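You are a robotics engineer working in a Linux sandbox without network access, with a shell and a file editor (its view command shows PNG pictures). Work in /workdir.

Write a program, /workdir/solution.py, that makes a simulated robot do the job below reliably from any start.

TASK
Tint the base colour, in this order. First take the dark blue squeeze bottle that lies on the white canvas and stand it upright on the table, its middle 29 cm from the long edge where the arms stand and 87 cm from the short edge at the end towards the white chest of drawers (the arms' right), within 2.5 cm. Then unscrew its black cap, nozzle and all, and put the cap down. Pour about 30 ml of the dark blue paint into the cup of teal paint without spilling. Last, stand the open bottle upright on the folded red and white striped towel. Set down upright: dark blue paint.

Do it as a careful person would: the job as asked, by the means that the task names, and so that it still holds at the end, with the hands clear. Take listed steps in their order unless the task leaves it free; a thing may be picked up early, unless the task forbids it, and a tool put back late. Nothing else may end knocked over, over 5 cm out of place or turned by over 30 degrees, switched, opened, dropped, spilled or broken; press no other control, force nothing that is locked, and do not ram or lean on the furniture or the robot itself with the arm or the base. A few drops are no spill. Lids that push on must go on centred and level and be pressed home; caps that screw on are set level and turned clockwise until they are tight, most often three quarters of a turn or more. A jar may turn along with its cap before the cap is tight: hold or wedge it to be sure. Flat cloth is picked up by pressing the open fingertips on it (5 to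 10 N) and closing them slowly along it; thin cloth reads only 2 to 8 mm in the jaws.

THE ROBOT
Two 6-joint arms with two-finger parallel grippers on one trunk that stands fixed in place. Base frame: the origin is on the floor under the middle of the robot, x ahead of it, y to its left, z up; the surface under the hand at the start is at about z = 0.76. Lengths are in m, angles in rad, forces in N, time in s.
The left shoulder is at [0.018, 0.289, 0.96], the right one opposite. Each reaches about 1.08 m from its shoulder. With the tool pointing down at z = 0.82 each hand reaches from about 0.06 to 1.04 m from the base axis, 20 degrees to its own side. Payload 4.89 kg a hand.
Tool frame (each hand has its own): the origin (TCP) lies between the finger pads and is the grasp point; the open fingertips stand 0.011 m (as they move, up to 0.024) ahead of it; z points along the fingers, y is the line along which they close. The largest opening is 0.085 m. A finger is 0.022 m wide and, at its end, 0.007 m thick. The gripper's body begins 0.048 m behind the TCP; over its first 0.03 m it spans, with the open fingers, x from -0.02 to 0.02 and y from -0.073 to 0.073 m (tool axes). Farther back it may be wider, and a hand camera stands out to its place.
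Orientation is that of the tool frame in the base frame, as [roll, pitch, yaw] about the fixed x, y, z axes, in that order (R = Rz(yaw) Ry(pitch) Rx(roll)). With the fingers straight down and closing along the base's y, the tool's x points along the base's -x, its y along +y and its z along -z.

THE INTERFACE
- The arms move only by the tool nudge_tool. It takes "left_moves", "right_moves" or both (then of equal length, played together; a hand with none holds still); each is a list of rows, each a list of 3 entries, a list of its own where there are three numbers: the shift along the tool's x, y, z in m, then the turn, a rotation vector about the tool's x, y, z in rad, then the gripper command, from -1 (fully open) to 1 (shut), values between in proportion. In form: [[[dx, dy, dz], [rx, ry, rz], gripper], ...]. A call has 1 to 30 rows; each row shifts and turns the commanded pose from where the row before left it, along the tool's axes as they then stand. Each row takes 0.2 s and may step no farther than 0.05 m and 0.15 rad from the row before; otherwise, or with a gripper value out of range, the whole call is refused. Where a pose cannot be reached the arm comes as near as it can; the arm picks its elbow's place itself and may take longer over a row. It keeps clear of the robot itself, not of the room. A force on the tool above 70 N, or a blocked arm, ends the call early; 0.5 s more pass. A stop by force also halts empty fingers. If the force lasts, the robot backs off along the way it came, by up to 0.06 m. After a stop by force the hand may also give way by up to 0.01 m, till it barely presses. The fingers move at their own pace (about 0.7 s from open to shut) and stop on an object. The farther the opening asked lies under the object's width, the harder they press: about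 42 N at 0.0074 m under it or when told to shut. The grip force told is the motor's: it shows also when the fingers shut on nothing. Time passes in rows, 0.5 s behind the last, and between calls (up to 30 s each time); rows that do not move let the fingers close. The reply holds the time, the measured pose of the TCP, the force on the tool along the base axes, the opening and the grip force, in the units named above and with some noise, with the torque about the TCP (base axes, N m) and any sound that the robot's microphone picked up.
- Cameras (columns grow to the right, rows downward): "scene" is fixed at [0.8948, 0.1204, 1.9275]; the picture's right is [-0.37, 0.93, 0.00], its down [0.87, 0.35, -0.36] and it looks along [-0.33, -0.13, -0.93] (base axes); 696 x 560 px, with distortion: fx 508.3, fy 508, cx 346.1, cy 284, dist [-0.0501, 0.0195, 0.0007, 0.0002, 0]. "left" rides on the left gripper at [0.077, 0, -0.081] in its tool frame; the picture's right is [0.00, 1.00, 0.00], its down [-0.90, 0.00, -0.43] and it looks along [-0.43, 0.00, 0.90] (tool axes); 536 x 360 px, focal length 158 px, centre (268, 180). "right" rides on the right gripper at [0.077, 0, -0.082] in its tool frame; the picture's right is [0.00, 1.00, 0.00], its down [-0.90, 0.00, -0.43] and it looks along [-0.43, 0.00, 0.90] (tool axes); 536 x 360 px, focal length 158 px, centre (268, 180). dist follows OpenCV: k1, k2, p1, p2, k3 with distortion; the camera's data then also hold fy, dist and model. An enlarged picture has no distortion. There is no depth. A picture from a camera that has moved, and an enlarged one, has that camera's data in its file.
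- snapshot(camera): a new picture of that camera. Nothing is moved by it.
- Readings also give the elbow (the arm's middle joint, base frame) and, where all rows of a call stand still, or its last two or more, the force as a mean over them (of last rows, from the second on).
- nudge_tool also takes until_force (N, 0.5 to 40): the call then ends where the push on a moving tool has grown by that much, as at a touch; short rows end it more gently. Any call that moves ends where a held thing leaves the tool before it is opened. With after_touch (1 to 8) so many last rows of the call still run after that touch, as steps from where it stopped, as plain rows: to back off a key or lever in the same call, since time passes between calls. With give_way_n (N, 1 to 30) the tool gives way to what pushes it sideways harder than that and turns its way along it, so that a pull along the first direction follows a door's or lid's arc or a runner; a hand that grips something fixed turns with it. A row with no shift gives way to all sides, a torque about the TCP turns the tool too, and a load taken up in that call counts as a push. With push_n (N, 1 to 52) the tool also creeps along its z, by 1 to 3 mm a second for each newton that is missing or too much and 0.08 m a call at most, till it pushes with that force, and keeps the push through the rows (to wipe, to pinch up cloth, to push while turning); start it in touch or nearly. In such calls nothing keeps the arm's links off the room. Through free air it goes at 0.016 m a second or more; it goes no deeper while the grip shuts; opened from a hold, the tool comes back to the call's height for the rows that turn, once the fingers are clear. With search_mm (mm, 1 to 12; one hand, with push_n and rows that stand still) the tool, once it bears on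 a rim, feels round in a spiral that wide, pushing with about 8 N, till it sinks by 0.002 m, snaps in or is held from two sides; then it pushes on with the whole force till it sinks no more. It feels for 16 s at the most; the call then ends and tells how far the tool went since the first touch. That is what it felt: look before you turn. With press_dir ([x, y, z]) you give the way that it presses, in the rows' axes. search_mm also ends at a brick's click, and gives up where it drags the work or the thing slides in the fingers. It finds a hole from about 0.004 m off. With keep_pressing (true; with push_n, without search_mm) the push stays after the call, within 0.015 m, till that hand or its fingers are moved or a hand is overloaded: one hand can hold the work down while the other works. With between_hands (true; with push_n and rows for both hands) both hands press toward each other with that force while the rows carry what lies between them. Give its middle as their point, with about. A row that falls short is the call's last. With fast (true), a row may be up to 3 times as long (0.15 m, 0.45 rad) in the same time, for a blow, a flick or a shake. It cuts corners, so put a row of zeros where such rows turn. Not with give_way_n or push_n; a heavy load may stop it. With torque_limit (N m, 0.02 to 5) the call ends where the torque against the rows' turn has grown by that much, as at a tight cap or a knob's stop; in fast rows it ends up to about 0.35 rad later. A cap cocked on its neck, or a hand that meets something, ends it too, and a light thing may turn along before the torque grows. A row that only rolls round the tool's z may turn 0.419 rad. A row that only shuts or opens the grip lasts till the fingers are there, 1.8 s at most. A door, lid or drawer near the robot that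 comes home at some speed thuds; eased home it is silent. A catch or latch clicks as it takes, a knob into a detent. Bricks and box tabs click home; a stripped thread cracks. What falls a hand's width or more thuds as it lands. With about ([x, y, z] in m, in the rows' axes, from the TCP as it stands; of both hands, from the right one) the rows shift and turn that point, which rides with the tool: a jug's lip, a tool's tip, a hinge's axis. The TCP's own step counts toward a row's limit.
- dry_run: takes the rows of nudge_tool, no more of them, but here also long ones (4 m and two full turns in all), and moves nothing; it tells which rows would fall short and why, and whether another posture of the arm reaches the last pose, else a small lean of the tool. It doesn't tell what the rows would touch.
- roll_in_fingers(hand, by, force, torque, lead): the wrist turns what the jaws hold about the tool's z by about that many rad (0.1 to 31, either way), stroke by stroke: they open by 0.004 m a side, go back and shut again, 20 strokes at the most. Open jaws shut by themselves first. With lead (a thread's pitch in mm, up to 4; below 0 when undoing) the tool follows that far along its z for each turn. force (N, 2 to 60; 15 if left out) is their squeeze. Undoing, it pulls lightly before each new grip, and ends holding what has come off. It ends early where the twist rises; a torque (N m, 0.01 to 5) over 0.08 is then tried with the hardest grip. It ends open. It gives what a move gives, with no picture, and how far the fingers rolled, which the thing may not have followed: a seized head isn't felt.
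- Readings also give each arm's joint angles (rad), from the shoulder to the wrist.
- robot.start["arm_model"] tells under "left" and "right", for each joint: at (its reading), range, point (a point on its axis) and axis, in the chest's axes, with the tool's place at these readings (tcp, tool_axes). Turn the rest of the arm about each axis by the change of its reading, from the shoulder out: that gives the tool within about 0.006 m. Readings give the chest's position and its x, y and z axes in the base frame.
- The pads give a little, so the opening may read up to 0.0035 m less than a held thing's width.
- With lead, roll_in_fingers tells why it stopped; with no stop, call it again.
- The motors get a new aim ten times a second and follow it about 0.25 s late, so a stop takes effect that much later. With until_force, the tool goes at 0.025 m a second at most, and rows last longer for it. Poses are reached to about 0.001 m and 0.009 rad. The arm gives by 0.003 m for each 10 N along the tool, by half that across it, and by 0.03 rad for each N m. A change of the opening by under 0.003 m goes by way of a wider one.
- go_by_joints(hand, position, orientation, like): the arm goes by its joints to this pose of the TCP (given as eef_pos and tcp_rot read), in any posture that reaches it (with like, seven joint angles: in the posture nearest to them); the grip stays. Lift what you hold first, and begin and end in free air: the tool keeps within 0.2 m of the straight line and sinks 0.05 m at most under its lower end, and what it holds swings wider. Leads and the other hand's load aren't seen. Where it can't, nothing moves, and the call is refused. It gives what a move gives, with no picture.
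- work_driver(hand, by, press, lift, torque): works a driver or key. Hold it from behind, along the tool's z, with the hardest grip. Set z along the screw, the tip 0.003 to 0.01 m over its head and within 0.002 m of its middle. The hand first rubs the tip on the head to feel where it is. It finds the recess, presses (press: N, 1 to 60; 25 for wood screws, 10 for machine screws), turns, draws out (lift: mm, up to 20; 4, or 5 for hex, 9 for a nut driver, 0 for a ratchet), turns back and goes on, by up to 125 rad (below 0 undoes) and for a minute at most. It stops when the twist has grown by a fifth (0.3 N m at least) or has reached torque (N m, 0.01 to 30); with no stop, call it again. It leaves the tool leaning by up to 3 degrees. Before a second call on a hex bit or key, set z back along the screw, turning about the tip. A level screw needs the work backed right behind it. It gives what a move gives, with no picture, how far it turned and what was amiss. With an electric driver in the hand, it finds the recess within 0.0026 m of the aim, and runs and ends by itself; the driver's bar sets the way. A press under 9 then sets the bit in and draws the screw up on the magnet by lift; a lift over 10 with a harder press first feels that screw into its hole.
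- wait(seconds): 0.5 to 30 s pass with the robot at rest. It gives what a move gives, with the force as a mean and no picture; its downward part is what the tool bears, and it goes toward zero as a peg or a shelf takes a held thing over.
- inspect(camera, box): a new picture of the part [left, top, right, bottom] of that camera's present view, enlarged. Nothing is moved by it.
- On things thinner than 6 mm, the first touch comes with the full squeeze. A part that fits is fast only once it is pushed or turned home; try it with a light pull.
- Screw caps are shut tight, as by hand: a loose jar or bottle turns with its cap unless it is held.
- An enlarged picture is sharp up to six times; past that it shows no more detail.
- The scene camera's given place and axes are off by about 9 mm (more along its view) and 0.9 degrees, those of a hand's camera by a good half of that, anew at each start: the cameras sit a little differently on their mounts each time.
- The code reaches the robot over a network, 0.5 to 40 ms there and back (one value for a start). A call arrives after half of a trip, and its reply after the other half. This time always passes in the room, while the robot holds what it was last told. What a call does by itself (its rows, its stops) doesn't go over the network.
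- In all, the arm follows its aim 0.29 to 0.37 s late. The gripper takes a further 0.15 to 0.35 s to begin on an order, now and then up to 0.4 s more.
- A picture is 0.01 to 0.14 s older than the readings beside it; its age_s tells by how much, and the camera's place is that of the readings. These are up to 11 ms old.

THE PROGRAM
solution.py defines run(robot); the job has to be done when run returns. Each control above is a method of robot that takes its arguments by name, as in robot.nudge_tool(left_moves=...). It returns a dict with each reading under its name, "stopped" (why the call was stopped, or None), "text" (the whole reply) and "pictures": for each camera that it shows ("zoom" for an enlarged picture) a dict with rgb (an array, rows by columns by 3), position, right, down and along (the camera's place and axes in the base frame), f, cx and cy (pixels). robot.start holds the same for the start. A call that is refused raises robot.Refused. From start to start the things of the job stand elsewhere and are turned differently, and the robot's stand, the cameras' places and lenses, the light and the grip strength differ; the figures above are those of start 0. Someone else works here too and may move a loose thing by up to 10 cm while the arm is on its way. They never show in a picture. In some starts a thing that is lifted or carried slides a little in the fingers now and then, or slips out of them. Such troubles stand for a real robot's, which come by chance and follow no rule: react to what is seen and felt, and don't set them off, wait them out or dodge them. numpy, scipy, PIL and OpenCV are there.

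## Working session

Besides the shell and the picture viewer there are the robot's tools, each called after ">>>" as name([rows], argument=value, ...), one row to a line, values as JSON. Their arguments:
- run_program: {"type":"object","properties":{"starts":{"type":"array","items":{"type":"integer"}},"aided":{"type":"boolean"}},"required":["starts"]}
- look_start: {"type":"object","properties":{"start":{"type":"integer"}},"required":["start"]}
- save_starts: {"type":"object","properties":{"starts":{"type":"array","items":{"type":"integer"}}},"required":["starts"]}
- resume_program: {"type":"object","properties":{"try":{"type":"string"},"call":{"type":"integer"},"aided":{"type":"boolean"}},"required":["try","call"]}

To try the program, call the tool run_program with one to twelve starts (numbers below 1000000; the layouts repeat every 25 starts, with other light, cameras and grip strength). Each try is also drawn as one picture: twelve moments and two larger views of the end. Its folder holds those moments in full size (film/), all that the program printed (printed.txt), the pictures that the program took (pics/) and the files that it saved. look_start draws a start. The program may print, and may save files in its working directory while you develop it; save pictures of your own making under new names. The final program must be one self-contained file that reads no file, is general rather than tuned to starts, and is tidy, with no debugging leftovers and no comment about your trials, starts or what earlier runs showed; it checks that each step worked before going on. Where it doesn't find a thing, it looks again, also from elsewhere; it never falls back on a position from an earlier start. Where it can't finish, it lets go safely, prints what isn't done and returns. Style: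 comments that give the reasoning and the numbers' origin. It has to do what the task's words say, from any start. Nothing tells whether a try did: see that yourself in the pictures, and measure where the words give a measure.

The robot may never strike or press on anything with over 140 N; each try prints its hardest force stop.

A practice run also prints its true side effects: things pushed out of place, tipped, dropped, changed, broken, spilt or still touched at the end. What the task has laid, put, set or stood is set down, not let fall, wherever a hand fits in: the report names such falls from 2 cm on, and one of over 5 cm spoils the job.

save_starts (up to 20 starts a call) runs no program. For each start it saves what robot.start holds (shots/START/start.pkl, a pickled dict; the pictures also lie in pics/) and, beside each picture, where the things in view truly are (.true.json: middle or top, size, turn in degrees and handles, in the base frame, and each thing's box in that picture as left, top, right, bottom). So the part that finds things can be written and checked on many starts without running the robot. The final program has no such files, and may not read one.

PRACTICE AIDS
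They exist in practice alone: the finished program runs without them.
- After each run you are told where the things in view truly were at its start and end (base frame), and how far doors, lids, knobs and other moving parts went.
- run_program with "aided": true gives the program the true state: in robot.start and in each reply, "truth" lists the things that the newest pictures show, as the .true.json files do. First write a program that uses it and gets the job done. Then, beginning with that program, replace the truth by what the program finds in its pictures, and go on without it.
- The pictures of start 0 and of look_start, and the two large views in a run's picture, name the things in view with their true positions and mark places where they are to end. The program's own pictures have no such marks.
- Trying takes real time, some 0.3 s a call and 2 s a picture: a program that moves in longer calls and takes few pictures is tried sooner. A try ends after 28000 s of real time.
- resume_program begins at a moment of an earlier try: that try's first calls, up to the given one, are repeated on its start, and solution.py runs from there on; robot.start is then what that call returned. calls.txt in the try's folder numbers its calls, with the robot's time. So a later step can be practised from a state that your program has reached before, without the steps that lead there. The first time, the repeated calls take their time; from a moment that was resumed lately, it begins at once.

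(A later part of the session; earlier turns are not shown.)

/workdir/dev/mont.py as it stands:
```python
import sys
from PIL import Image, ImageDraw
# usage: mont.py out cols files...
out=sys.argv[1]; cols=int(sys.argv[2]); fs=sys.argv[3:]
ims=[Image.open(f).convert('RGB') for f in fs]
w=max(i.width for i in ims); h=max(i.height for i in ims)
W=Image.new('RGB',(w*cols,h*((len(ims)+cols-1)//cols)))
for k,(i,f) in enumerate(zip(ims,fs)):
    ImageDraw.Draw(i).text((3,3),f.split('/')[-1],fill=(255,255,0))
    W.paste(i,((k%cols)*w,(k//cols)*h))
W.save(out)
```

>>> run_program(starts=[2,3,4,5,6,7,8,9,10,11,12,13], aided=true)

```text
start 2: the program ran to its end; ended at 20 s after 20 calls; force stops 0; side effects: none; picture: runs/013_start2/film.png
truly, at the start (base frame, m): dark blue paint bottle middle [0.926, -0.041, 0.87], turned -92.0 degrees; table middle top [0.755, 0.05, 0.76], turned -90.0 degrees; paint cup middle [0.662, -0.231, 0.816], turned -15.0 degrees; folded tea towel middle [0.535, 0.322, 0.768], turned 99.0 degrees
truly, at the end (base frame, m): dark blue paint bottle middle [0.926, -0.041, 0.87], turned -92.0 degrees; table middle top [0.755, 0.05, 0.76], turned -90.0 degrees; paint cup middle [0.662, -0.231, 0.816], turned -15.0 degrees; folded tea towel middle [0.535, 0.322, 0.768], turned 99.0 degrees; dark blue paint bottle cap middle [0.983, -0.042, 0.87], turned -92.0 degrees; green paint bottle middle [0.923, 0.009, 0.87], turned -91.0 degrees; dark blue paint bottle nozzle middle [1.001, -0.043, 0.87], turned to 0.0 degrees (shut 0.0, open 180.0); green paint bottle cap middle [0.98, 0.008, 0.87], turned -91.0 degrees; green paint bottle nozzle middle [0.998, 0.007, 0.87], turned to 0.0 degrees (shut 0.0, open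 180.0); cream paint bottle middle [0.924, 0.053, 0.87], turned -91.0 degrees; cream paint bottle cap middle [0.981, 0.052, 0.87], turned -91.0 degrees; cream paint bottle nozzle middle [1.0, 0.052, 0.87], turned to 0.0 degrees (shut 0.0, open 180.0); canvas middle [1.0, 0.05, 0.83], turned -90.0 degrees; gold paint bottle middle [0.923, 0.097, 0.87], turned -91.0 degrees; gold paint bottle cap middle [0.98, 0.096, 0.87], turned -91.0 degrees; gold paint bottle nozzle middle [0.999, 0.096, 0.87], turned to -0.0 degrees (shut 0.0, open 180.0)
truly, parts that move: teal paint bottle nozzle turns from 0 (shut) to 180 (open) degrees: 0 at the start, 0 to 0 on the way, 0 at the end; gold paint bottle nozzle turns from 0 (shut) to 180 (open) degrees: -0 at the start, -0 to -0 on the way, -0 at the end; white paint scale tare button slides from 0 (shut) to 2 (open) mm: -0 at the start, -0 to -0 on the way, -0 at the end; dark blue paint bottle nozzle turns from 0 (shut) to 180 (open) degrees: 0 at the start, 0 to 0 on the way, 0 at the end; green paint bottle nozzle turns from 0 (shut) to 180 (open) degrees: 0 at the start, 0 to 0 on the way, 0 at the end; cream paint bottle nozzle turns from 0 (shut) to 180 (open) degrees: 0 at the start, 0 to 0 on the way, 0 at the end

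start 3: the program ran to its end; ended at 20 s after 20 calls; force stops 0; side effects: none; picture: runs/013_start3/film.png
truly, at the start (base frame, m): dark blue paint bottle middle [0.826, 0.01, 0.87], turned -92.0 degrees; table middle top [0.655, 0.1, 0.76], turned -90.0 degrees; paint cup middle [0.396, -0.124, 0.816], turned 90.0 degrees; folded tea towel middle [0.473, 0.396, 0.768], turned 136.0 degrees; teal paint bottle middle [0.824, 0.192, 0.87], turned -91.0 degrees; gold paint bottle middle [0.823, 0.148, 0.87], turned -91.0 degrees
truly, at the end (base frame, m): dark blue paint bottle middle [0.826, 0.01, 0.87], turned -92.0 degrees; table middle top [0.655, 0.1, 0.76], turned -90.0 degrees; paint cup middle [0.396, -0.124, 0.816], turned 90.0 degrees; folded tea towel middle [0.473, 0.396, 0.768], turned 136.0 degrees; dark blue paint bottle cap middle [0.883, 0.008, 0.87], turned -92.0 degrees; green paint bottle middle [0.823, 0.059, 0.87], turned -91.0 degrees; dark blue paint bottle nozzle middle [0.901, 0.007, 0.87], turned to 0.0 degrees (shut 0.0, open 180.0); green paint bottle cap middle [0.88, 0.058, 0.87], turned -91.0 degrees; green paint bottle nozzle middle [0.898, 0.058, 0.87], turned to 0.0 degrees (shut 0.0, open 180.0); cream paint bottle middle [0.824, 0.103, 0.87], turned -91.0 degrees; cream paint bottle cap middle [0.881, 0.102, 0.87], turned -91.0 degrees; cream paint bottle nozzle middle [0.899, 0.102, 0.87], turned to 0.0 degrees (shut 0.0, open 180.0); canvas middle [0.9, 0.1, 0.83], turned -90.0 degrees; gold paint bottle middle [0.823, 0.148, 0.87], turned -91.0 degrees; gold paint bottle cap middle [0.88, 0.146, 0.87], turned -91.0 degrees; gold paint bottle nozzle middle [0.898, 0.146, 0.87], turned to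 -0.0 degrees (shut 0.0, open 180.0)
truly, parts that move: teal paint bottle nozzle turns from 0 (shut) to 180 (open) degrees: 0 at the start, 0 to 0 on the way, 0 at the end; gold paint bottle nozzle turns from 0 (shut) to 180 (open) degrees: -0 at the start, -0 to -0 on the way, -0 at the end; cream paint bottle nozzle turns from 0 (shut) to 180 (open) degrees: 0 at the start, 0 to 0 on the way, 0 at the end; green paint bottle nozzle turns from 0 (shut) to 180 (open) degrees: 0 at the start, 0 to 0 on the way, 0 at the end; white paint scale tare button slides from 0 (shut) to 2 (open) mm: -0 at the start, -0 to -0 on the way, -0 at the end; dark blue paint bottle nozzle turns from 0 (shut) to 180 (open) degrees: 0 at the start, 0 to 0 on the way, 0 at the end

start 4: the program ran to its end; ended at 20 s after 20 calls; force stops 0; side effects: none; picture: runs/013_start4/film.png
truly, at the start (base frame, m): dark blue paint bottle middle [0.876, -0.04, 0.87], turned -92.0 degrees; table middle top [0.705, 0.05, 0.76], turned -90.0 degrees; paint cup middle [0.453, -0.4, 0.816], turned -24.0 degrees; folded tea towel middle [0.507, 0.333, 0.768], turned -72.0 degrees; teal paint bottle middle [0.874, 0.142, 0.87], turned -91.0 degrees; gold paint bottle middle [0.873, 0.098, 0.87], turned -91.0 degrees
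truly, at the end (base frame, m): dark blue paint bottle middle [0.876, -0.04, 0.87], turned -92.0 degrees; table middle top [0.705, 0.05, 0.76], turned -90.0 degrees; paint cup middle [0.453, -0.4, 0.816], turned -24.0 degrees; folded tea towel middle [0.507, 0.333, 0.768], turned -72.0 degrees; dark blue paint bottle cap middle [0.933, -0.042, 0.87], turned -92.0 degrees; green paint bottle middle [0.873, 0.009, 0.87], turned -91.0 degrees; dark blue paint bottle nozzle middle [0.951, -0.043, 0.87], turned to 0.0 degrees (shut 0.0, open 180.0); green paint bottle cap middle [0.93, 0.008, 0.87], turned -91.0 degrees; green paint bottle nozzle middle [0.948, 0.008, 0.87], turned to 0.0 degrees (shut 0.0, open 180.0); cream paint bottle middle [0.874, 0.053, 0.87], turned -91.0 degrees; cream paint bottle cap middle [0.931, 0.052, 0.87], turned -91.0 degrees; cream paint bottle nozzle middle [0.949, 0.052, 0.87], turned to 0.0 degrees (shut 0.0, open 180.0); canvas middle [0.95, 0.05, 0.83], turned -90.0 degrees; gold paint bottle middle [0.873, 0.098, 0.87], turned -91.0 degrees; gold paint bottle cap middle [0.93, 0.096, 0.87], turned -91.0 degrees; gold paint bottle nozzle middle [0.948, 0.096, 0.87], turned to -0.0 degrees (shut 0.0, open 180.0)
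truly, parts that move: teal paint bottle nozzle turns from 0 (shut) to 180 (open) degrees: 0 at the start, 0 to 0 on the way, 0 at the end; gold paint bottle nozzle turns from 0 (shut) to 180 (open) degrees: -0 at the start, -0 to -0 on the way, -0 at the end; cream paint bottle nozzle turns from 0 (shut) to 180 (open) degrees: 0 at the start, 0 to 0 on the way, 0 at the end; white paint scale tare button slides from 0 (shut) to 2 (open) mm: -0 at the start, -0 to -0 on the way, -0 at the end; dark blue paint bottle nozzle turns from 0 (shut) to 180 (open) degrees: 0 at the start, 0 to 0 on the way, 0 at the end; green paint bottle nozzle turns from 0 (shut) to 180 (open) degrees: 0 at the start, 0 to 0 on the way, 0 at the end

start 5: the program ran to its end; ended at 20 s after 20 calls; force stops 0; side effects: none; picture: runs/013_start5/film.png
truly, at the start (base frame, m): dark blue paint bottle middle [0.876, 0.009, 0.87], turned -92.0 degrees; table middle top [0.705, 0.1, 0.76], turned -90.0 degrees; paint cup middle [0.607, -0.173, 0.816], turned -111.0 degrees; folded tea towel middle [0.47, 0.307, 0.768], turned 154.0 degrees; teal paint bottle middle [0.874, 0.192, 0.87], turned -91.0 degrees
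truly, at the end (base frame, m): dark blue paint bottle middle [0.876, 0.009, 0.87], turned -92.0 degrees; table middle top [0.705, 0.1, 0.76], turned -90.0 degrees; paint cup middle [0.607, -0.173, 0.816], turned -111.0 degrees; folded tea towel middle [0.47, 0.307, 0.768], turned 154.0 degrees; dark blue paint bottle cap middle [0.933, 0.008, 0.87], turned -92.0 degrees; green paint bottle middle [0.873, 0.059, 0.87], turned -91.0 degrees; dark blue paint bottle nozzle middle [0.951, 0.007, 0.87], turned to 0.0 degrees (shut 0.0, open 180.0); green paint bottle cap middle [0.93, 0.058, 0.87], turned -91.0 degrees; green paint bottle nozzle middle [0.948, 0.057, 0.87], turned to 0.0 degrees (shut 0.0, open 180.0); cream paint bottle middle [0.874, 0.103, 0.87], turned -91.0 degrees; cream paint bottle cap middle [0.931, 0.102, 0.87], turned -91.0 degrees; cream paint bottle nozzle middle [0.95, 0.102, 0.87], turned to 0.0 degrees (shut 0.0, open 180.0); canvas middle [0.95, 0.1, 0.83], turned -90.0 degrees; gold paint bottle middle [0.873, 0.147, 0.87], turned -91.0 degrees; gold paint bottle cap middle [0.93, 0.146, 0.87], turned -91.0 degrees; gold paint bottle nozzle middle [0.949, 0.146, 0.87], turned to -0.0 degrees (shut 0.0, open 180.0)
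truly, parts that move: teal paint bottle nozzle turns from 0 (shut) to 180 (open) degrees: 0 at the start, 0 to 0 on the way, 0 at the end; gold paint bottle nozzle turns from 0 (shut) to 180 (open) degrees: -0 at the start, -0 to -0 on the way, -0 at the end; cream paint bottle nozzle turns from 0 (shut) to 180 (open) degrees: 0 at the start, 0 to 0 on the way, 0 at the end; green paint bottle nozzle turns from 0 (shut) to 180 (open) degrees: 0 at the start, 0 to 0 on the way, 0 at the end; white paint scale tare button slides from 0 (shut) to 2 (open) mm: -0 at the start, -0 to -0 on the way, -0 at the end; dark blue paint bottle nozzle turns from 0 (shut) to 180 (open) degrees: 0 at the start, 0 to 0 on the way, 0 at the end

start 6: the program ran to its end; ended at 20 s after 20 calls; force stops 0; side effects: none; picture: runs/013_start6/film.png
truly, at the start (base frame, m): dark blue paint bottle middle [0.876, -0.091, 0.87], turned -92.0 degrees; table middle top [0.705, 0.0, 0.76], turned -90.0 degrees; paint cup middle [0.424, -0.395, 0.816], turned 27.0 degrees; folded tea towel middle [0.455, 0.09, 0.768], turned -11.0 degrees
truly, at the end (base frame, m): dark blue paint bottle middle [0.876, -0.091, 0.87], turned -92.0 degrees; table middle top [0.705, 0.0, 0.76], turned -90.0 degrees; paint cup middle [0.424, -0.395, 0.816], turned 27.0 degrees; folded tea towel middle [0.455, 0.09, 0.768], turned -11.0 degrees; dark blue paint bottle cap middle [0.933, -0.092, 0.87], turned -92.0 degrees; green paint bottle middle [0.873, -0.041, 0.87], turned -91.0 degrees; dark blue paint bottle nozzle middle [0.951, -0.093, 0.87], turned to 0.0 degrees (shut 0.0, open 180.0); green paint bottle cap middle [0.93, -0.042, 0.87], turned -91.0 degrees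; green paint bottle nozzle middle [0.948, -0.043, 0.87], turned to 0.0 degrees (shut 0.0, open 180.0); cream paint bottle middle [0.874, 0.003, 0.87], turned -91.0 degrees; cream paint bottle cap middle [0.931, 0.002, 0.87], turned -91.0 degrees; cream paint bottle nozzle middle [0.949, 0.002, 0.87], turned to 0.0 degrees (shut 0.0, open 180.0); canvas middle [0.95, 0.0, 0.83], turned -90.0 degrees; gold paint bottle middle [0.873, 0.047, 0.87], turned -91.0 degrees; gold paint bottle cap middle [0.93, 0.046, 0.87], turned -91.0 degrees; gold paint bottle nozzle middle [0.948, 0.046, 0.87], turned to -0.0 degrees (shut 0.0, open 180.0)
truly, parts that move: teal paint bottle nozzle turns from 0 (shut) to 180 (open) degrees: 0 at the start, 0 to 0 on the way, 0 at the end; gold paint bottle nozzle turns from 0 (shut) to 180 (open) degrees: -0 at the start, -0 to -0 on the way, -0 at the end; dark blue paint bottle nozzle turns from 0 (shut) to 180 (open) degrees: 0 at the start, 0 to 0 on the way, 0 at the end; white paint scale tare button slides from 0 (shut) to 2 (open) mm: -0 at the start, -0 to -0 on the way, -0 at the end; green paint bottle nozzle turns from 0 (shut) to 180 (open) degrees: 0 at the start, 0 to 0 on the way, 0 at the end; cream paint bottle nozzle turns from 0 (shut) to 180 (open) degrees: 0 at the start, 0 to 0 on the way, 0 at the end

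start 7: the program ran to its end; ended at 19 s after 20 calls; force stops 0; side effects: none; picture: runs/013_start7/film.png
truly, at the start (base frame, m): dark blue paint bottle middle [0.876, 0.009, 0.87], turned -92.0 degrees; table middle top [0.705, 0.1, 0.76], turned -90.0 degrees; paint cup middle [0.549, -0.34, 0.816], turned -46.0 degrees; folded tea towel middle [0.503, 0.373, 0.768], turned 170.0 degrees; teal paint bottle middle [0.874, 0.192, 0.87], turned -91.0 degrees; gold paint bottle middle [0.873, 0.147, 0.87], turned -91.0 degrees; cream paint bottle middle [0.874, 0.103, 0.87], turned -91.0 degrees
truly, at the end (base frame, m): dark blue paint bottle middle [0.876, 0.009, 0.87], turned -92.0 degrees; table middle top [0.705, 0.1, 0.76], turned -90.0 degrees; paint cup middle [0.549, -0.34, 0.816], turned -46.0 degrees; folded tea towel middle [0.503, 0.373, 0.768], turned 170.0 degrees; dark blue paint bottle cap middle [0.933, 0.008, 0.87], turned -92.0 degrees; green paint bottle middle [0.873, 0.059, 0.87], turned -91.0 degrees; dark blue paint bottle nozzle middle [0.951, 0.007, 0.87], turned to 0.0 degrees (shut 0.0, open 180.0); green paint bottle cap middle [0.93, 0.058, 0.87], turned -91.0 degrees; green paint bottle nozzle middle [0.948, 0.057, 0.87], turned to 0.0 degrees (shut 0.0, open 180.0); cream paint bottle middle [0.874, 0.103, 0.87], turned -91.0 degrees; cream paint bottle cap middle [0.931, 0.102, 0.87], turned -91.0 degrees; cream paint bottle nozzle middle [0.95, 0.102, 0.87], turned to 0.0 degrees (shut 0.0, open 180.0); canvas middle [0.95, 0.1, 0.83], turned -90.0 degrees; gold paint bottle middle [0.873, 0.147, 0.87], turned -91.0 degrees; gold paint bottle cap middle [0.93, 0.146, 0.87], turned -91.0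 degrees; gold paint bottle nozzle middle [0.949, 0.146, 0.87], turned to -0.0 degrees (shut 0.0, open 180.0)
truly, parts that move: teal paint bottle nozzle turns from 0 (shut) to 180 (open) degrees: 0 at the start, 0 to 0 on the way, 0 at the end; gold paint bottle nozzle turns from 0 (shut) to 180 (open) degrees: -0 at the start, -0 to -0 on the way, -0 at the end; cream paint bottle nozzle turns from 0 (shut) to 180 (open) degrees: 0 at the start, 0 to 0 on the way, 0 at the end; green paint bottle nozzle turns from 0 (shut) to 180 (open) degrees: 0 at the start, 0 to 0 on the way, 0 at the end; white paint scale tare button slides from 0 (shut) to 2 (open) mm: -0 at the start, -0 to -0 on the way, -0 at the end; dark blue paint bottle nozzle turns from 0 (shut) to 180 (open) degrees: 0 at the start, 0 to 0 on the way, 0 at the end

start 8: the program ran to its end; ended at 20 s after 20 calls; force stops 0; side effects: none; picture: runs/013_start8/film.png
truly, at the start (base frame, m): dark blue paint bottle middle [0.876, -0.091, 0.87], turned -92.0 degrees; table middle top [0.705, 0.0, 0.76], turned -90.0 degrees; paint cup middle [0.546, -0.271, 0.816], turned 151.0 degrees; folded tea towel middle [0.555, 0.149, 0.768], turned 157.0 degrees; teal paint bottle middle [0.874, 0.092, 0.87], turned -91.0 degrees; gold paint bottle middle [0.873, 0.047, 0.87], turned -91.0 degrees
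truly, at the end (base frame, m): dark blue paint bottle middle [0.876, -0.091, 0.87], turned -92.0 degrees; table middle top [0.705, 0.0, 0.76], turned -90.0 degrees; paint cup middle [0.546, -0.271, 0.816], turned 151.0 degrees; folded tea towel middle [0.555, 0.149, 0.768], turned 157.0 degrees; dark blue paint bottle cap middle [0.933, -0.092, 0.87], turned -92.0 degrees; green paint bottle middle [0.873, -0.041, 0.87], turned -91.0 degrees; dark blue paint bottle nozzle middle [0.951, -0.093, 0.87], turned to 0.0 degrees (shut 0.0, open 180.0); green paint bottle cap middle [0.93, -0.042, 0.87], turned -91.0 degrees; green paint bottle nozzle middle [0.948, -0.043, 0.87], turned to 0.0 degrees (shut 0.0, open 180.0); cream paint bottle middle [0.874, 0.003, 0.87], turned -91.0 degrees; cream paint bottle cap middle [0.931, 0.002, 0.87], turned -91.0 degrees; cream paint bottle nozzle middle [0.949, 0.002, 0.87], turned to 0.0 degrees (shut 0.0, open 180.0); canvas middle [0.95, 0.0, 0.83], turned -90.0 degrees; gold paint bottle middle [0.873, 0.047, 0.87], turned -91.0 degrees; gold paint bottle cap middle [0.93, 0.046, 0.87], turned -91.0 degrees; gold paint bottle nozzle middle [0.948, 0.046, 0.87], turned to -0.0 degrees (shut 0.0, open 180.0)
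truly, parts that move: teal paint bottle nozzle turns from 0 (shut) to 180 (open) degrees: 0 at the start, 0 to 0 on the way, 0 at the end; gold paint bottle nozzle turns from 0 (shut) to 180 (open) degrees: -0 at the start, -0 to -0 on the way, -0 at the end; dark blue paint bottle nozzle turns from 0 (shut) to 180 (open) degrees: 0 at the start, 0 to 0 on the way, 0 at the end; white paint scale tare button slides from 0 (shut) to 2 (open) mm: -0 at the start, -0 to -0 on the way, -0 at the end; green paint bottle nozzle turns from 0 (shut) to 180 (open) degrees: 0 at the start, 0 to 0 on the way, 0 at the end; cream paint bottle nozzle turns from 0 (shut) to 180 (open) degrees: 0 at the start, 0 to 0 on the way, 0 at the end

start 9: the program ran to its end; ended at 19 s after 20 calls; force stops 0; side effects: none; picture: runs/013_start9/film.png
truly, at the start (base frame, m): dark blue paint bottle middle [0.876, -0.041, 0.87], turned -92.0 degrees; table middle top [0.705, 0.05, 0.76], turned -90.0 degrees; paint cup middle [0.435, -0.287, 0.816], turned 33.0 degrees; folded tea towel middle [0.573, 0.16, 0.768], turned -166.0 degrees; stand cup middle [0.837, -0.375, 0.786], turned -10.0 degrees
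truly, at the end (base frame, m): dark blue paint bottle middle [0.876, -0.041, 0.87], turned -92.0 degrees; table middle top [0.705, 0.05, 0.76], turned -90.0 degrees; paint cup middle [0.435, -0.287, 0.816], turned 33.0 degrees; folded tea towel middle [0.573, 0.16, 0.768], turned -166.0 degrees; dark blue paint bottle cap middle [0.933, -0.042, 0.87], turned -92.0 degrees; green paint bottle middle [0.873, 0.009, 0.87], turned -91.0 degrees; dark blue paint bottle nozzle middle [0.951, -0.043, 0.87], turned to 0.0 degrees (shut 0.0, open 180.0); green paint bottle cap middle [0.93, 0.008, 0.87], turned -91.0 degrees; green paint bottle nozzle middle [0.948, 0.007, 0.87], turned to 0.0 degrees (shut 0.0, open 180.0); cream paint bottle middle [0.874, 0.053, 0.87], turned -91.0 degrees; cream paint bottle cap middle [0.931, 0.052, 0.87], turned -91.0 degrees; cream paint bottle nozzle middle [0.95, 0.052, 0.87], turned to 0.0 degrees (shut 0.0, open 180.0); canvas middle [0.95, 0.05, 0.83], turned -90.0 degrees; gold paint bottle middle [0.873, 0.097, 0.87], turned -91.0 degrees; gold paint bottle cap middle [0.93, 0.096, 0.87], turned -91.0 degrees; gold paint bottle nozzle middle [0.949, 0.096, 0.87], turned to -0.0 degrees (shut 0.0, open 180.0)
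truly, parts that move: teal paint bottle nozzle turns from 0 (shut) to 180 (open) degrees: 0 at the start, 0 to 0 on the way, 0 at the end; gold paint bottle nozzle turns from 0 (shut) to 180 (open) degrees: -0 at the start, -0 to -0 on the way, -0 at the end; cream paint bottle nozzle turns from 0 (shut) to 180 (open) degrees: 0 at the start, 0 to 0 on the way, 0 at the end; white paint scale tare button slides from 0 (shut) to 2 (open) mm: -0 at the start, -0 to -0 on the way, -0 at the end; dark blue paint bottle nozzle turns from 0 (shut) to 180 (open) degrees: 0 at the start, 0 to 0 on the way, 0 at the end; green paint bottle nozzle turns from 0 (shut) to 180 (open) degrees: 0 at the start, 0 to 0 on the way, 0 at the end

start 10: the program ran to its end; ended at 20 s after 20 calls; force stops 0; side effects: none; picture: runs/013_start10/film.png
truly, at the start (base frame, m): dark blue paint bottle middle [0.876, -0.091, 0.87], turned -92.0 degrees; table middle top [0.705, 0.0, 0.76], turned -90.0 degrees; paint cup middle [0.467, -0.399, 0.816], turned -60.0 degrees; folded tea towel middle [0.531, 0.101, 0.768], turned 125.0 degrees
truly, at the end (base frame, m): dark blue paint bottle middle [0.876, -0.091, 0.87], turned -92.0 degrees; table middle top [0.705, 0.0, 0.76], turned -90.0 degrees; paint cup middle [0.467, -0.399, 0.816], turned -60.0 degrees; folded tea towel middle [0.531, 0.101, 0.768], turned 125.0 degrees; dark blue paint bottle cap middle [0.933, -0.092, 0.87], turned -92.0 degrees; green paint bottle middle [0.873, -0.041, 0.87], turned -91.0 degrees; dark blue paint bottle nozzle middle [0.951, -0.093, 0.87], turned to 0.0 degrees (shut 0.0, open 180.0); green paint bottle cap middle [0.93, -0.042, 0.87], turned -91.0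 degrees; green paint bottle nozzle middle [0.948, -0.043, 0.87], turned to 0.0 degrees (shut 0.0, open 180.0); cream paint bottle middle [0.874, 0.003, 0.87], turned -91.0 degrees; cream paint bottle cap middle [0.931, 0.002, 0.87], turned -91.0 degrees; cream paint bottle nozzle middle [0.949, 0.002, 0.87], turned to 0.0 degrees (shut 0.0, open 180.0); canvas middle [0.95, 0.0, 0.83], turned -90.0 degrees; gold paint bottle middle [0.873, 0.047, 0.87], turned -91.0 degrees; gold paint bottle cap middle [0.93, 0.046, 0.87], turned -91.0 degrees; gold paint bottle nozzle middle [0.948, 0.046, 0.87], turned to -0.0 degrees (shut 0.0, open 180.0)
truly, parts that move: teal paint bottle nozzle turns from 0 (shut) to 180 (open) degrees: 0 at the start, 0 to 0 on the way, 0 at the end; gold paint bottle nozzle turns from 0 (shut) to 180 (open) degrees: -0 at the start, -0 to -0 on the way, -0 at the end; dark blue paint bottle nozzle turns from 0 (shut) to 180 (open) degrees: 0 at the start, 0 to 0 on the way, 0 at the end; white paint scale tare button slides from 0 (shut) to 2 (open) mm: -0 at the start, -0 to -0 on the way, -0 at the end; green paint bottle nozzle turns from 0 (shut) to 180 (open) degrees: 0 at the start, 0 to 0 on the way, 0 at the end; cream paint bottle nozzle turns from 0 (shut) to 180 (open) degrees: 0 at the start, 0 to 0 on the way, 0 at the end

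start 11: the program ran to its end; ended at 19 s after 20 calls; force stops 0; side effects: none; picture: runs/013_start11/film.png
truly, at the start (base frame, m): dark blue paint bottle middle [0.876, -0.091, 0.87], turned -92.0 degrees; table middle top [0.705, 0.0, 0.76], turned -90.0 degrees; paint cup middle [0.541, -0.477, 0.816], turned -9.0 degrees; folded tea towel middle [0.467, 0.346, 0.768], turned -157.0 degrees
truly, at the end (base frame, m): dark blue paint bottle middle [0.876, -0.091, 0.87], turned -92.0 degrees; table middle top [0.705, 0.0, 0.76], turned -90.0 degrees; paint cup middle [0.541, -0.477, 0.816], turned -9.0 degrees; folded tea towel middle [0.467, 0.346, 0.768], turned -157.0 degrees; dark blue paint bottle cap middle [0.933, -0.092, 0.87], turned -92.0 degrees; green paint bottle middle [0.873, -0.041, 0.87], turned -91.0 degrees; dark blue paint bottle nozzle middle [0.951, -0.093, 0.87], turned to 0.0 degrees (shut 0.0, open 180.0); green paint bottle cap middle [0.93, -0.042, 0.87], turned -91.0 degrees; green paint bottle nozzle middle [0.948, -0.043, 0.87], turned to 0.0 degrees (shut 0.0, open 180.0); cream paint bottle middle [0.874, 0.003, 0.87], turned -91.0 degrees; cream paint bottle cap middle [0.931, 0.002, 0.87], turned -91.0 degrees; cream paint bottle nozzle middle [0.949, 0.002, 0.87], turned to 0.0 degrees (shut 0.0, open 180.0); canvas middle [0.95, 0.0, 0.83], turned -90.0 degrees; gold paint bottle middle [0.873, 0.047, 0.87], turned -91.0 degrees; gold paint bottle cap middle [0.93, 0.046, 0.87], turned -91.0 degrees; gold paint bottle nozzle middle [0.948, 0.046, 0.87], turned to -0.0 degrees (shut 0.0, open 180.0)
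truly, parts that move: teal paint bottle nozzle turns from 0 (shut) to 180 (open) degrees: 0 at the start, 0 to 0 on the way, 0 at the end; gold paint bottle nozzle turns from 0 (shut) to 180 (open) degrees: -0 at the start, -0 to -0 on the way, -0 at the end; dark blue paint bottle nozzle turns from 0 (shut) to 180 (open) degrees: 0 at the start, 0 to 0 on the way, 0 at the end; white paint scale tare button slides from 0 (shut) to 2 (open) mm: -0 at the start, -0 to -0 on the way, -0 at the end; green paint bottle nozzle turns from 0 (shut) to 180 (open) degrees: 0 at the start, 0 to 0 on the way, 0 at the end; cream paint bottle nozzle turns from 0 (shut) to 180 (open) degrees: 0 at the start, 0 to 0 on the way, 0 at the end

start 12: the program ran to its end; ended at 19 s after 20 calls; force stops 0; side effects: none; picture: runs/013_start12/film.png
truly, at the start (base frame, m): dark blue paint bottle middle [0.876, -0.041, 0.87], turned -92.0 degrees; table middle top [0.705, 0.05, 0.76], turned -90.0 degrees; paint cup middle [0.518, -0.316, 0.816], turned 44.0 degrees; folded tea towel middle [0.569, 0.252, 0.768], turned 83.0 degrees; teal paint bottle middle [0.874, 0.142, 0.87], turned -91.0 degrees; gold paint bottle middle [0.873, 0.097, 0.87], turned -91.0 degrees; cream paint bottle middle [0.874, 0.053, 0.87], turned -91.0 degrees; teal paint bottle cap middle [0.931, 0.141, 0.87], turned -91.0 degrees; teal paint bottle nozzle middle [0.949, 0.14, 0.87], turned to 0.0 degrees (shut 0.0, open 180.0); gold paint bottle cap middle [0.93, 0.096, 0.87], turned -91.0 degrees; green paint bottle middle [0.873, 0.009, 0.87], turned -91.0 degrees; gold paint bottle nozzle middle [0.949, 0.096, 0.87], turned to -0.0 degrees (shut 0.0, open 180.0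); cream paint bottle cap middle [0.931, 0.052, 0.87], turned -91.0 degrees; stand cup middle [0.838, 0.473, 0.786], turned -80.0 degrees; cream paint bottle nozzle middle [0.95, 0.052, 0.87], turned to 0.0 degrees (shut 0.0, open 180.0); green paint bottle cap middle [0.93, 0.008, 0.87], turned -91.0 degrees
truly, at the end (base frame, m): dark blue paint bottle middle [0.876, -0.041, 0.87], turned -92.0 degrees; table middle top [0.705, 0.05, 0.76], turned -90.0 degrees; paint cup middle [0.518, -0.316, 0.816], turned 44.0 degrees; folded tea towel middle [0.569, 0.252, 0.768], turned 83.0 degrees; dark blue paint bottle cap middle [0.933, -0.042, 0.87], turned -92.0 degrees; green paint bottle middle [0.873, 0.009, 0.87], turned -91.0 degrees; dark blue paint bottle nozzle middle [0.951, -0.043, 0.87], turned to 0.0 degrees (shut 0.0, open 180.0); green paint bottle cap middle [0.93, 0.008, 0.87], turned -91.0 degrees; green paint bottle nozzle middle [0.948, 0.007, 0.87], turned to 0.0 degrees (shut 0.0, open 180.0); cream paint bottle middle [0.874, 0.053, 0.87], turned -91.0 degrees; cream paint bottle cap middle [0.931, 0.052, 0.87], turned -91.0 degrees; cream paint bottle nozzle middle [0.95, 0.052, 0.87], turned to 0.0 degrees (shut 0.0, open 180.0); canvas middle [0.95, 0.05, 0.83], turned -90.0 degrees; gold paint bottle middle [0.873, 0.097, 0.87], turned -91.0 degrees; gold paint bottle cap middle [0.93, 0.096, 0.87], turned -91.0 degrees; gold paint bottle nozzle middle [0.949, 0.096, 0.87], turned to -0.0 degrees (shut 0.0, open 180.0)
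truly, parts that move: teal paint bottle nozzle turns from 0 (shut) to 180 (open) degrees: 0 at the start, 0 to 0 on the way, 0 at the end; gold paint bottle nozzle turns from 0 (shut) to 180 (open) degrees: -0 at the start, -0 to -0 on the way, -0 at the end; cream paint bottle nozzle turns from 0 (shut) to 180 (open) degrees: 0 at the start, 0 to 0 on the way, 0 at the end; white paint scale tare button slides from 0 (shut) to 2 (open) mm: -0 at the start, -0 to -0 on the way, -0 at the end; dark blue paint bottle nozzle turns from 0 (shut) to 180 (open) degrees: 0 at the start, 0 to 0 on the way, 0 at the end; green paint bottle nozzle turns from 0 (shut) to 180 (open) degrees: 0 at the start, 0 to 0 on the way, 0 at the end

start 13: the program ran to its end; ended at 19 s after 20 calls; force stops 0; side effects: none; picture: runs/013_start13/film.png
truly, at the start (base frame, m): dark blue paint bottle middle [0.826, 0.009, 0.87], turned -92.0 degrees; table middle top [0.655, 0.1, 0.76], turned -90.0 degrees; paint cup middle [0.411, -0.346, 0.816], turned 177.0 degrees; folded tea towel middle [0.459, 0.374, 0.768], turned -140.0 degrees; stand cup middle [0.787, -0.325, 0.786], turned -10.0 degrees; teal paint bottle middle [0.824, 0.192, 0.87], turned -91.0 degrees; gold paint bottle middle [0.823, 0.147, 0.87], turned -91.0 degrees; green paint bottle middle [0.823, 0.059, 0.87], turned -91.0 degrees; cream paint bottle middle [0.824, 0.103, 0.87], turned -91.0 degrees; teal paint bottle cap middle [0.881, 0.191, 0.87], turned -91.0 degrees; dark blue paint bottle cap middle [0.883, 0.008, 0.87], turned -92.0 degrees; teal paint bottle nozzle middle [0.899, 0.19, 0.87], turned to 0.0 degrees (shut 0.0, open 180.0); dark blue paint bottle nozzle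 middle [0.901, 0.007, 0.87], turned to 0.0 degrees (shut 0.0, open 180.0); gold paint bottle cap middle [0.88, 0.146, 0.87], turned -91.0 degrees
truly, at the end (base frame, m): dark blue paint bottle middle [0.826, 0.009, 0.87], turned -92.0 degrees; table middle top [0.655, 0.1, 0.76], turned -90.0 degrees; folded tea towel middle [0.459, 0.374, 0.768], turned -140.0 degrees; dark blue paint bottle cap middle [0.883, 0.008, 0.87], turned -92.0 degrees; green paint bottle middle [0.823, 0.059, 0.87], turned -91.0 degrees; dark blue paint bottle nozzle middle [0.901, 0.007, 0.87], turned to 0.0 degrees (shut 0.0, open 180.0); green paint bottle cap middle [0.88, 0.058, 0.87], turned -91.0 degrees; green paint bottle nozzle middle [0.898, 0.057, 0.87], turned to 0.0 degrees (shut 0.0, open 180.0); cream paint bottle middle [0.824, 0.103, 0.87], turned -91.0 degrees; cream paint bottle cap middle [0.881, 0.102, 0.87], turned -91.0 degrees; cream paint bottle nozzle middle [0.9, 0.102, 0.87], turned to 0.0 degrees (shut 0.0, open 180.0); canvas middle [0.9, 0.1, 0.83], turned -90.0 degrees; gold paint bottle middle [0.823, 0.147, 0.87], turned -91.0 degrees; gold paint bottle cap middle [0.88, 0.146, 0.87], turned -91.0 degrees; gold paint bottle nozzle middle [0.899, 0.146, 0.87], turned to -0.0 degrees (shut 0.0, open 180.0); teal paint bottle middle [0.824, 0.192, 0.87], turned -91.0 degrees
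truly, parts that move: teal paint bottle nozzle turns from 0 (shut) to 180 (open) degrees: 0 at the start, 0 to 0 on the way, 0 at the end; dark blue paint bottle nozzle turns from 0 (shut) to 180 (open) degrees: 0 at the start, 0 to 0 on the way, 0 at the end; gold paint bottle nozzle turns from 0 (shut) to 180 (open) degrees: -0 at the start, -0 to -0 on the way, -0 at the end; cream paint bottle nozzle turns from 0 (shut) to 180 (open) degrees: 0 at the start, 0 to 0 on the way, 0 at the end; green paint bottle nozzle turns from 0 (shut) to 180 (open) degrees: 0 at the start, 0 to 0 on the way, 0 at the end; white paint scale tare button slides from 0 (shut) to 2 (open) mm: -0 at the start, -0 to -0 on the way, -0 at the end
```

```bash
cd /workdir && grep -l TROUBLE runs/013*/log.txt; python3 dev/mont.py dev/v.png 4 runs/013_start{2,3,4,5,6,7}/pics/002_zoom.png runs/013_start{8,9,10,11,12,13}/pics/008_zoom.png
```

```text
(no output)
```

View /workdir/dev/v.png

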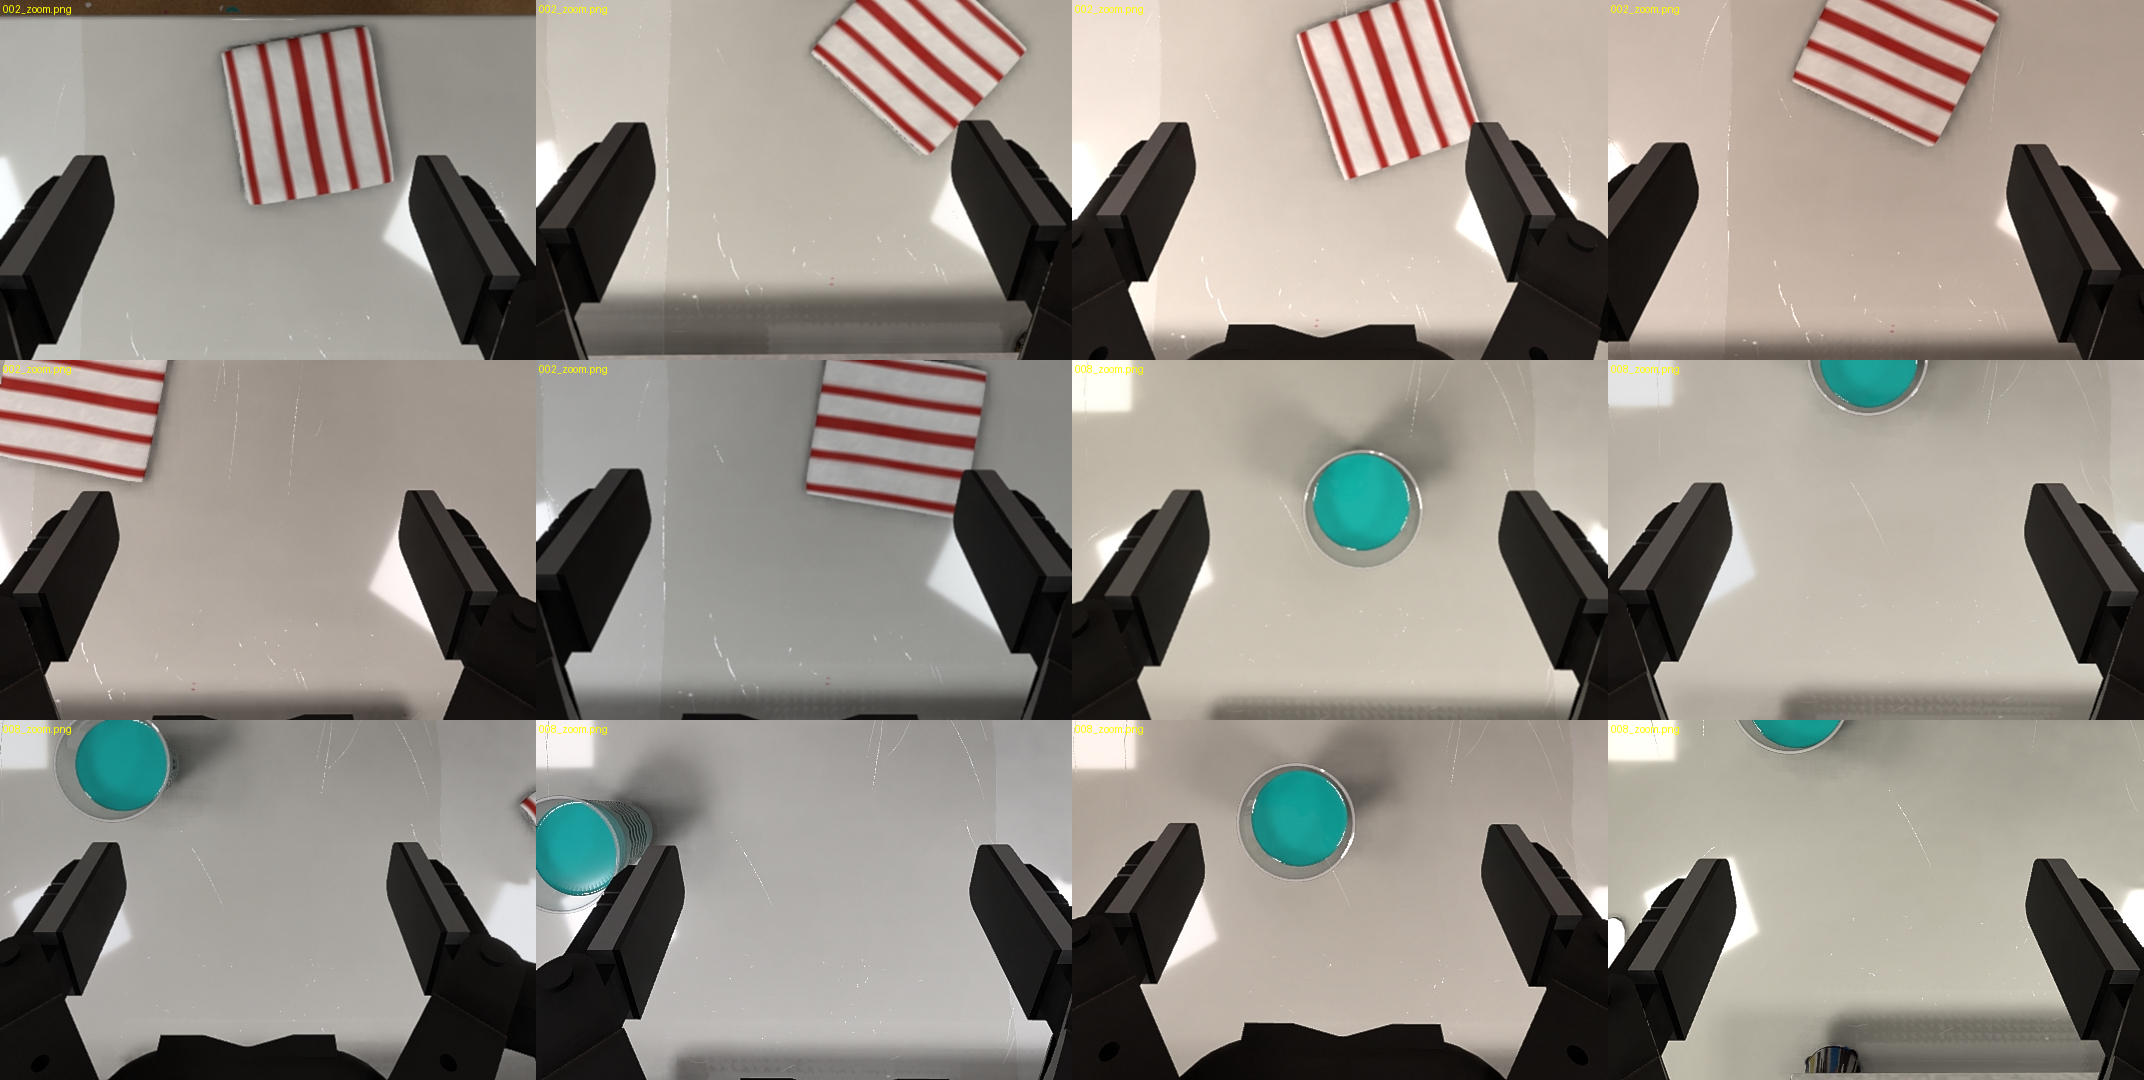

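```bash
cd /workdir && python3 dev/mont.py dev/v.png 4 runs/013_start{2,3,4,5,6,7,8,9}/pics/021_zoom.png runs/013_start{2,3,6,10}/pics/017_zoom.png
```

```text
(no output)
```

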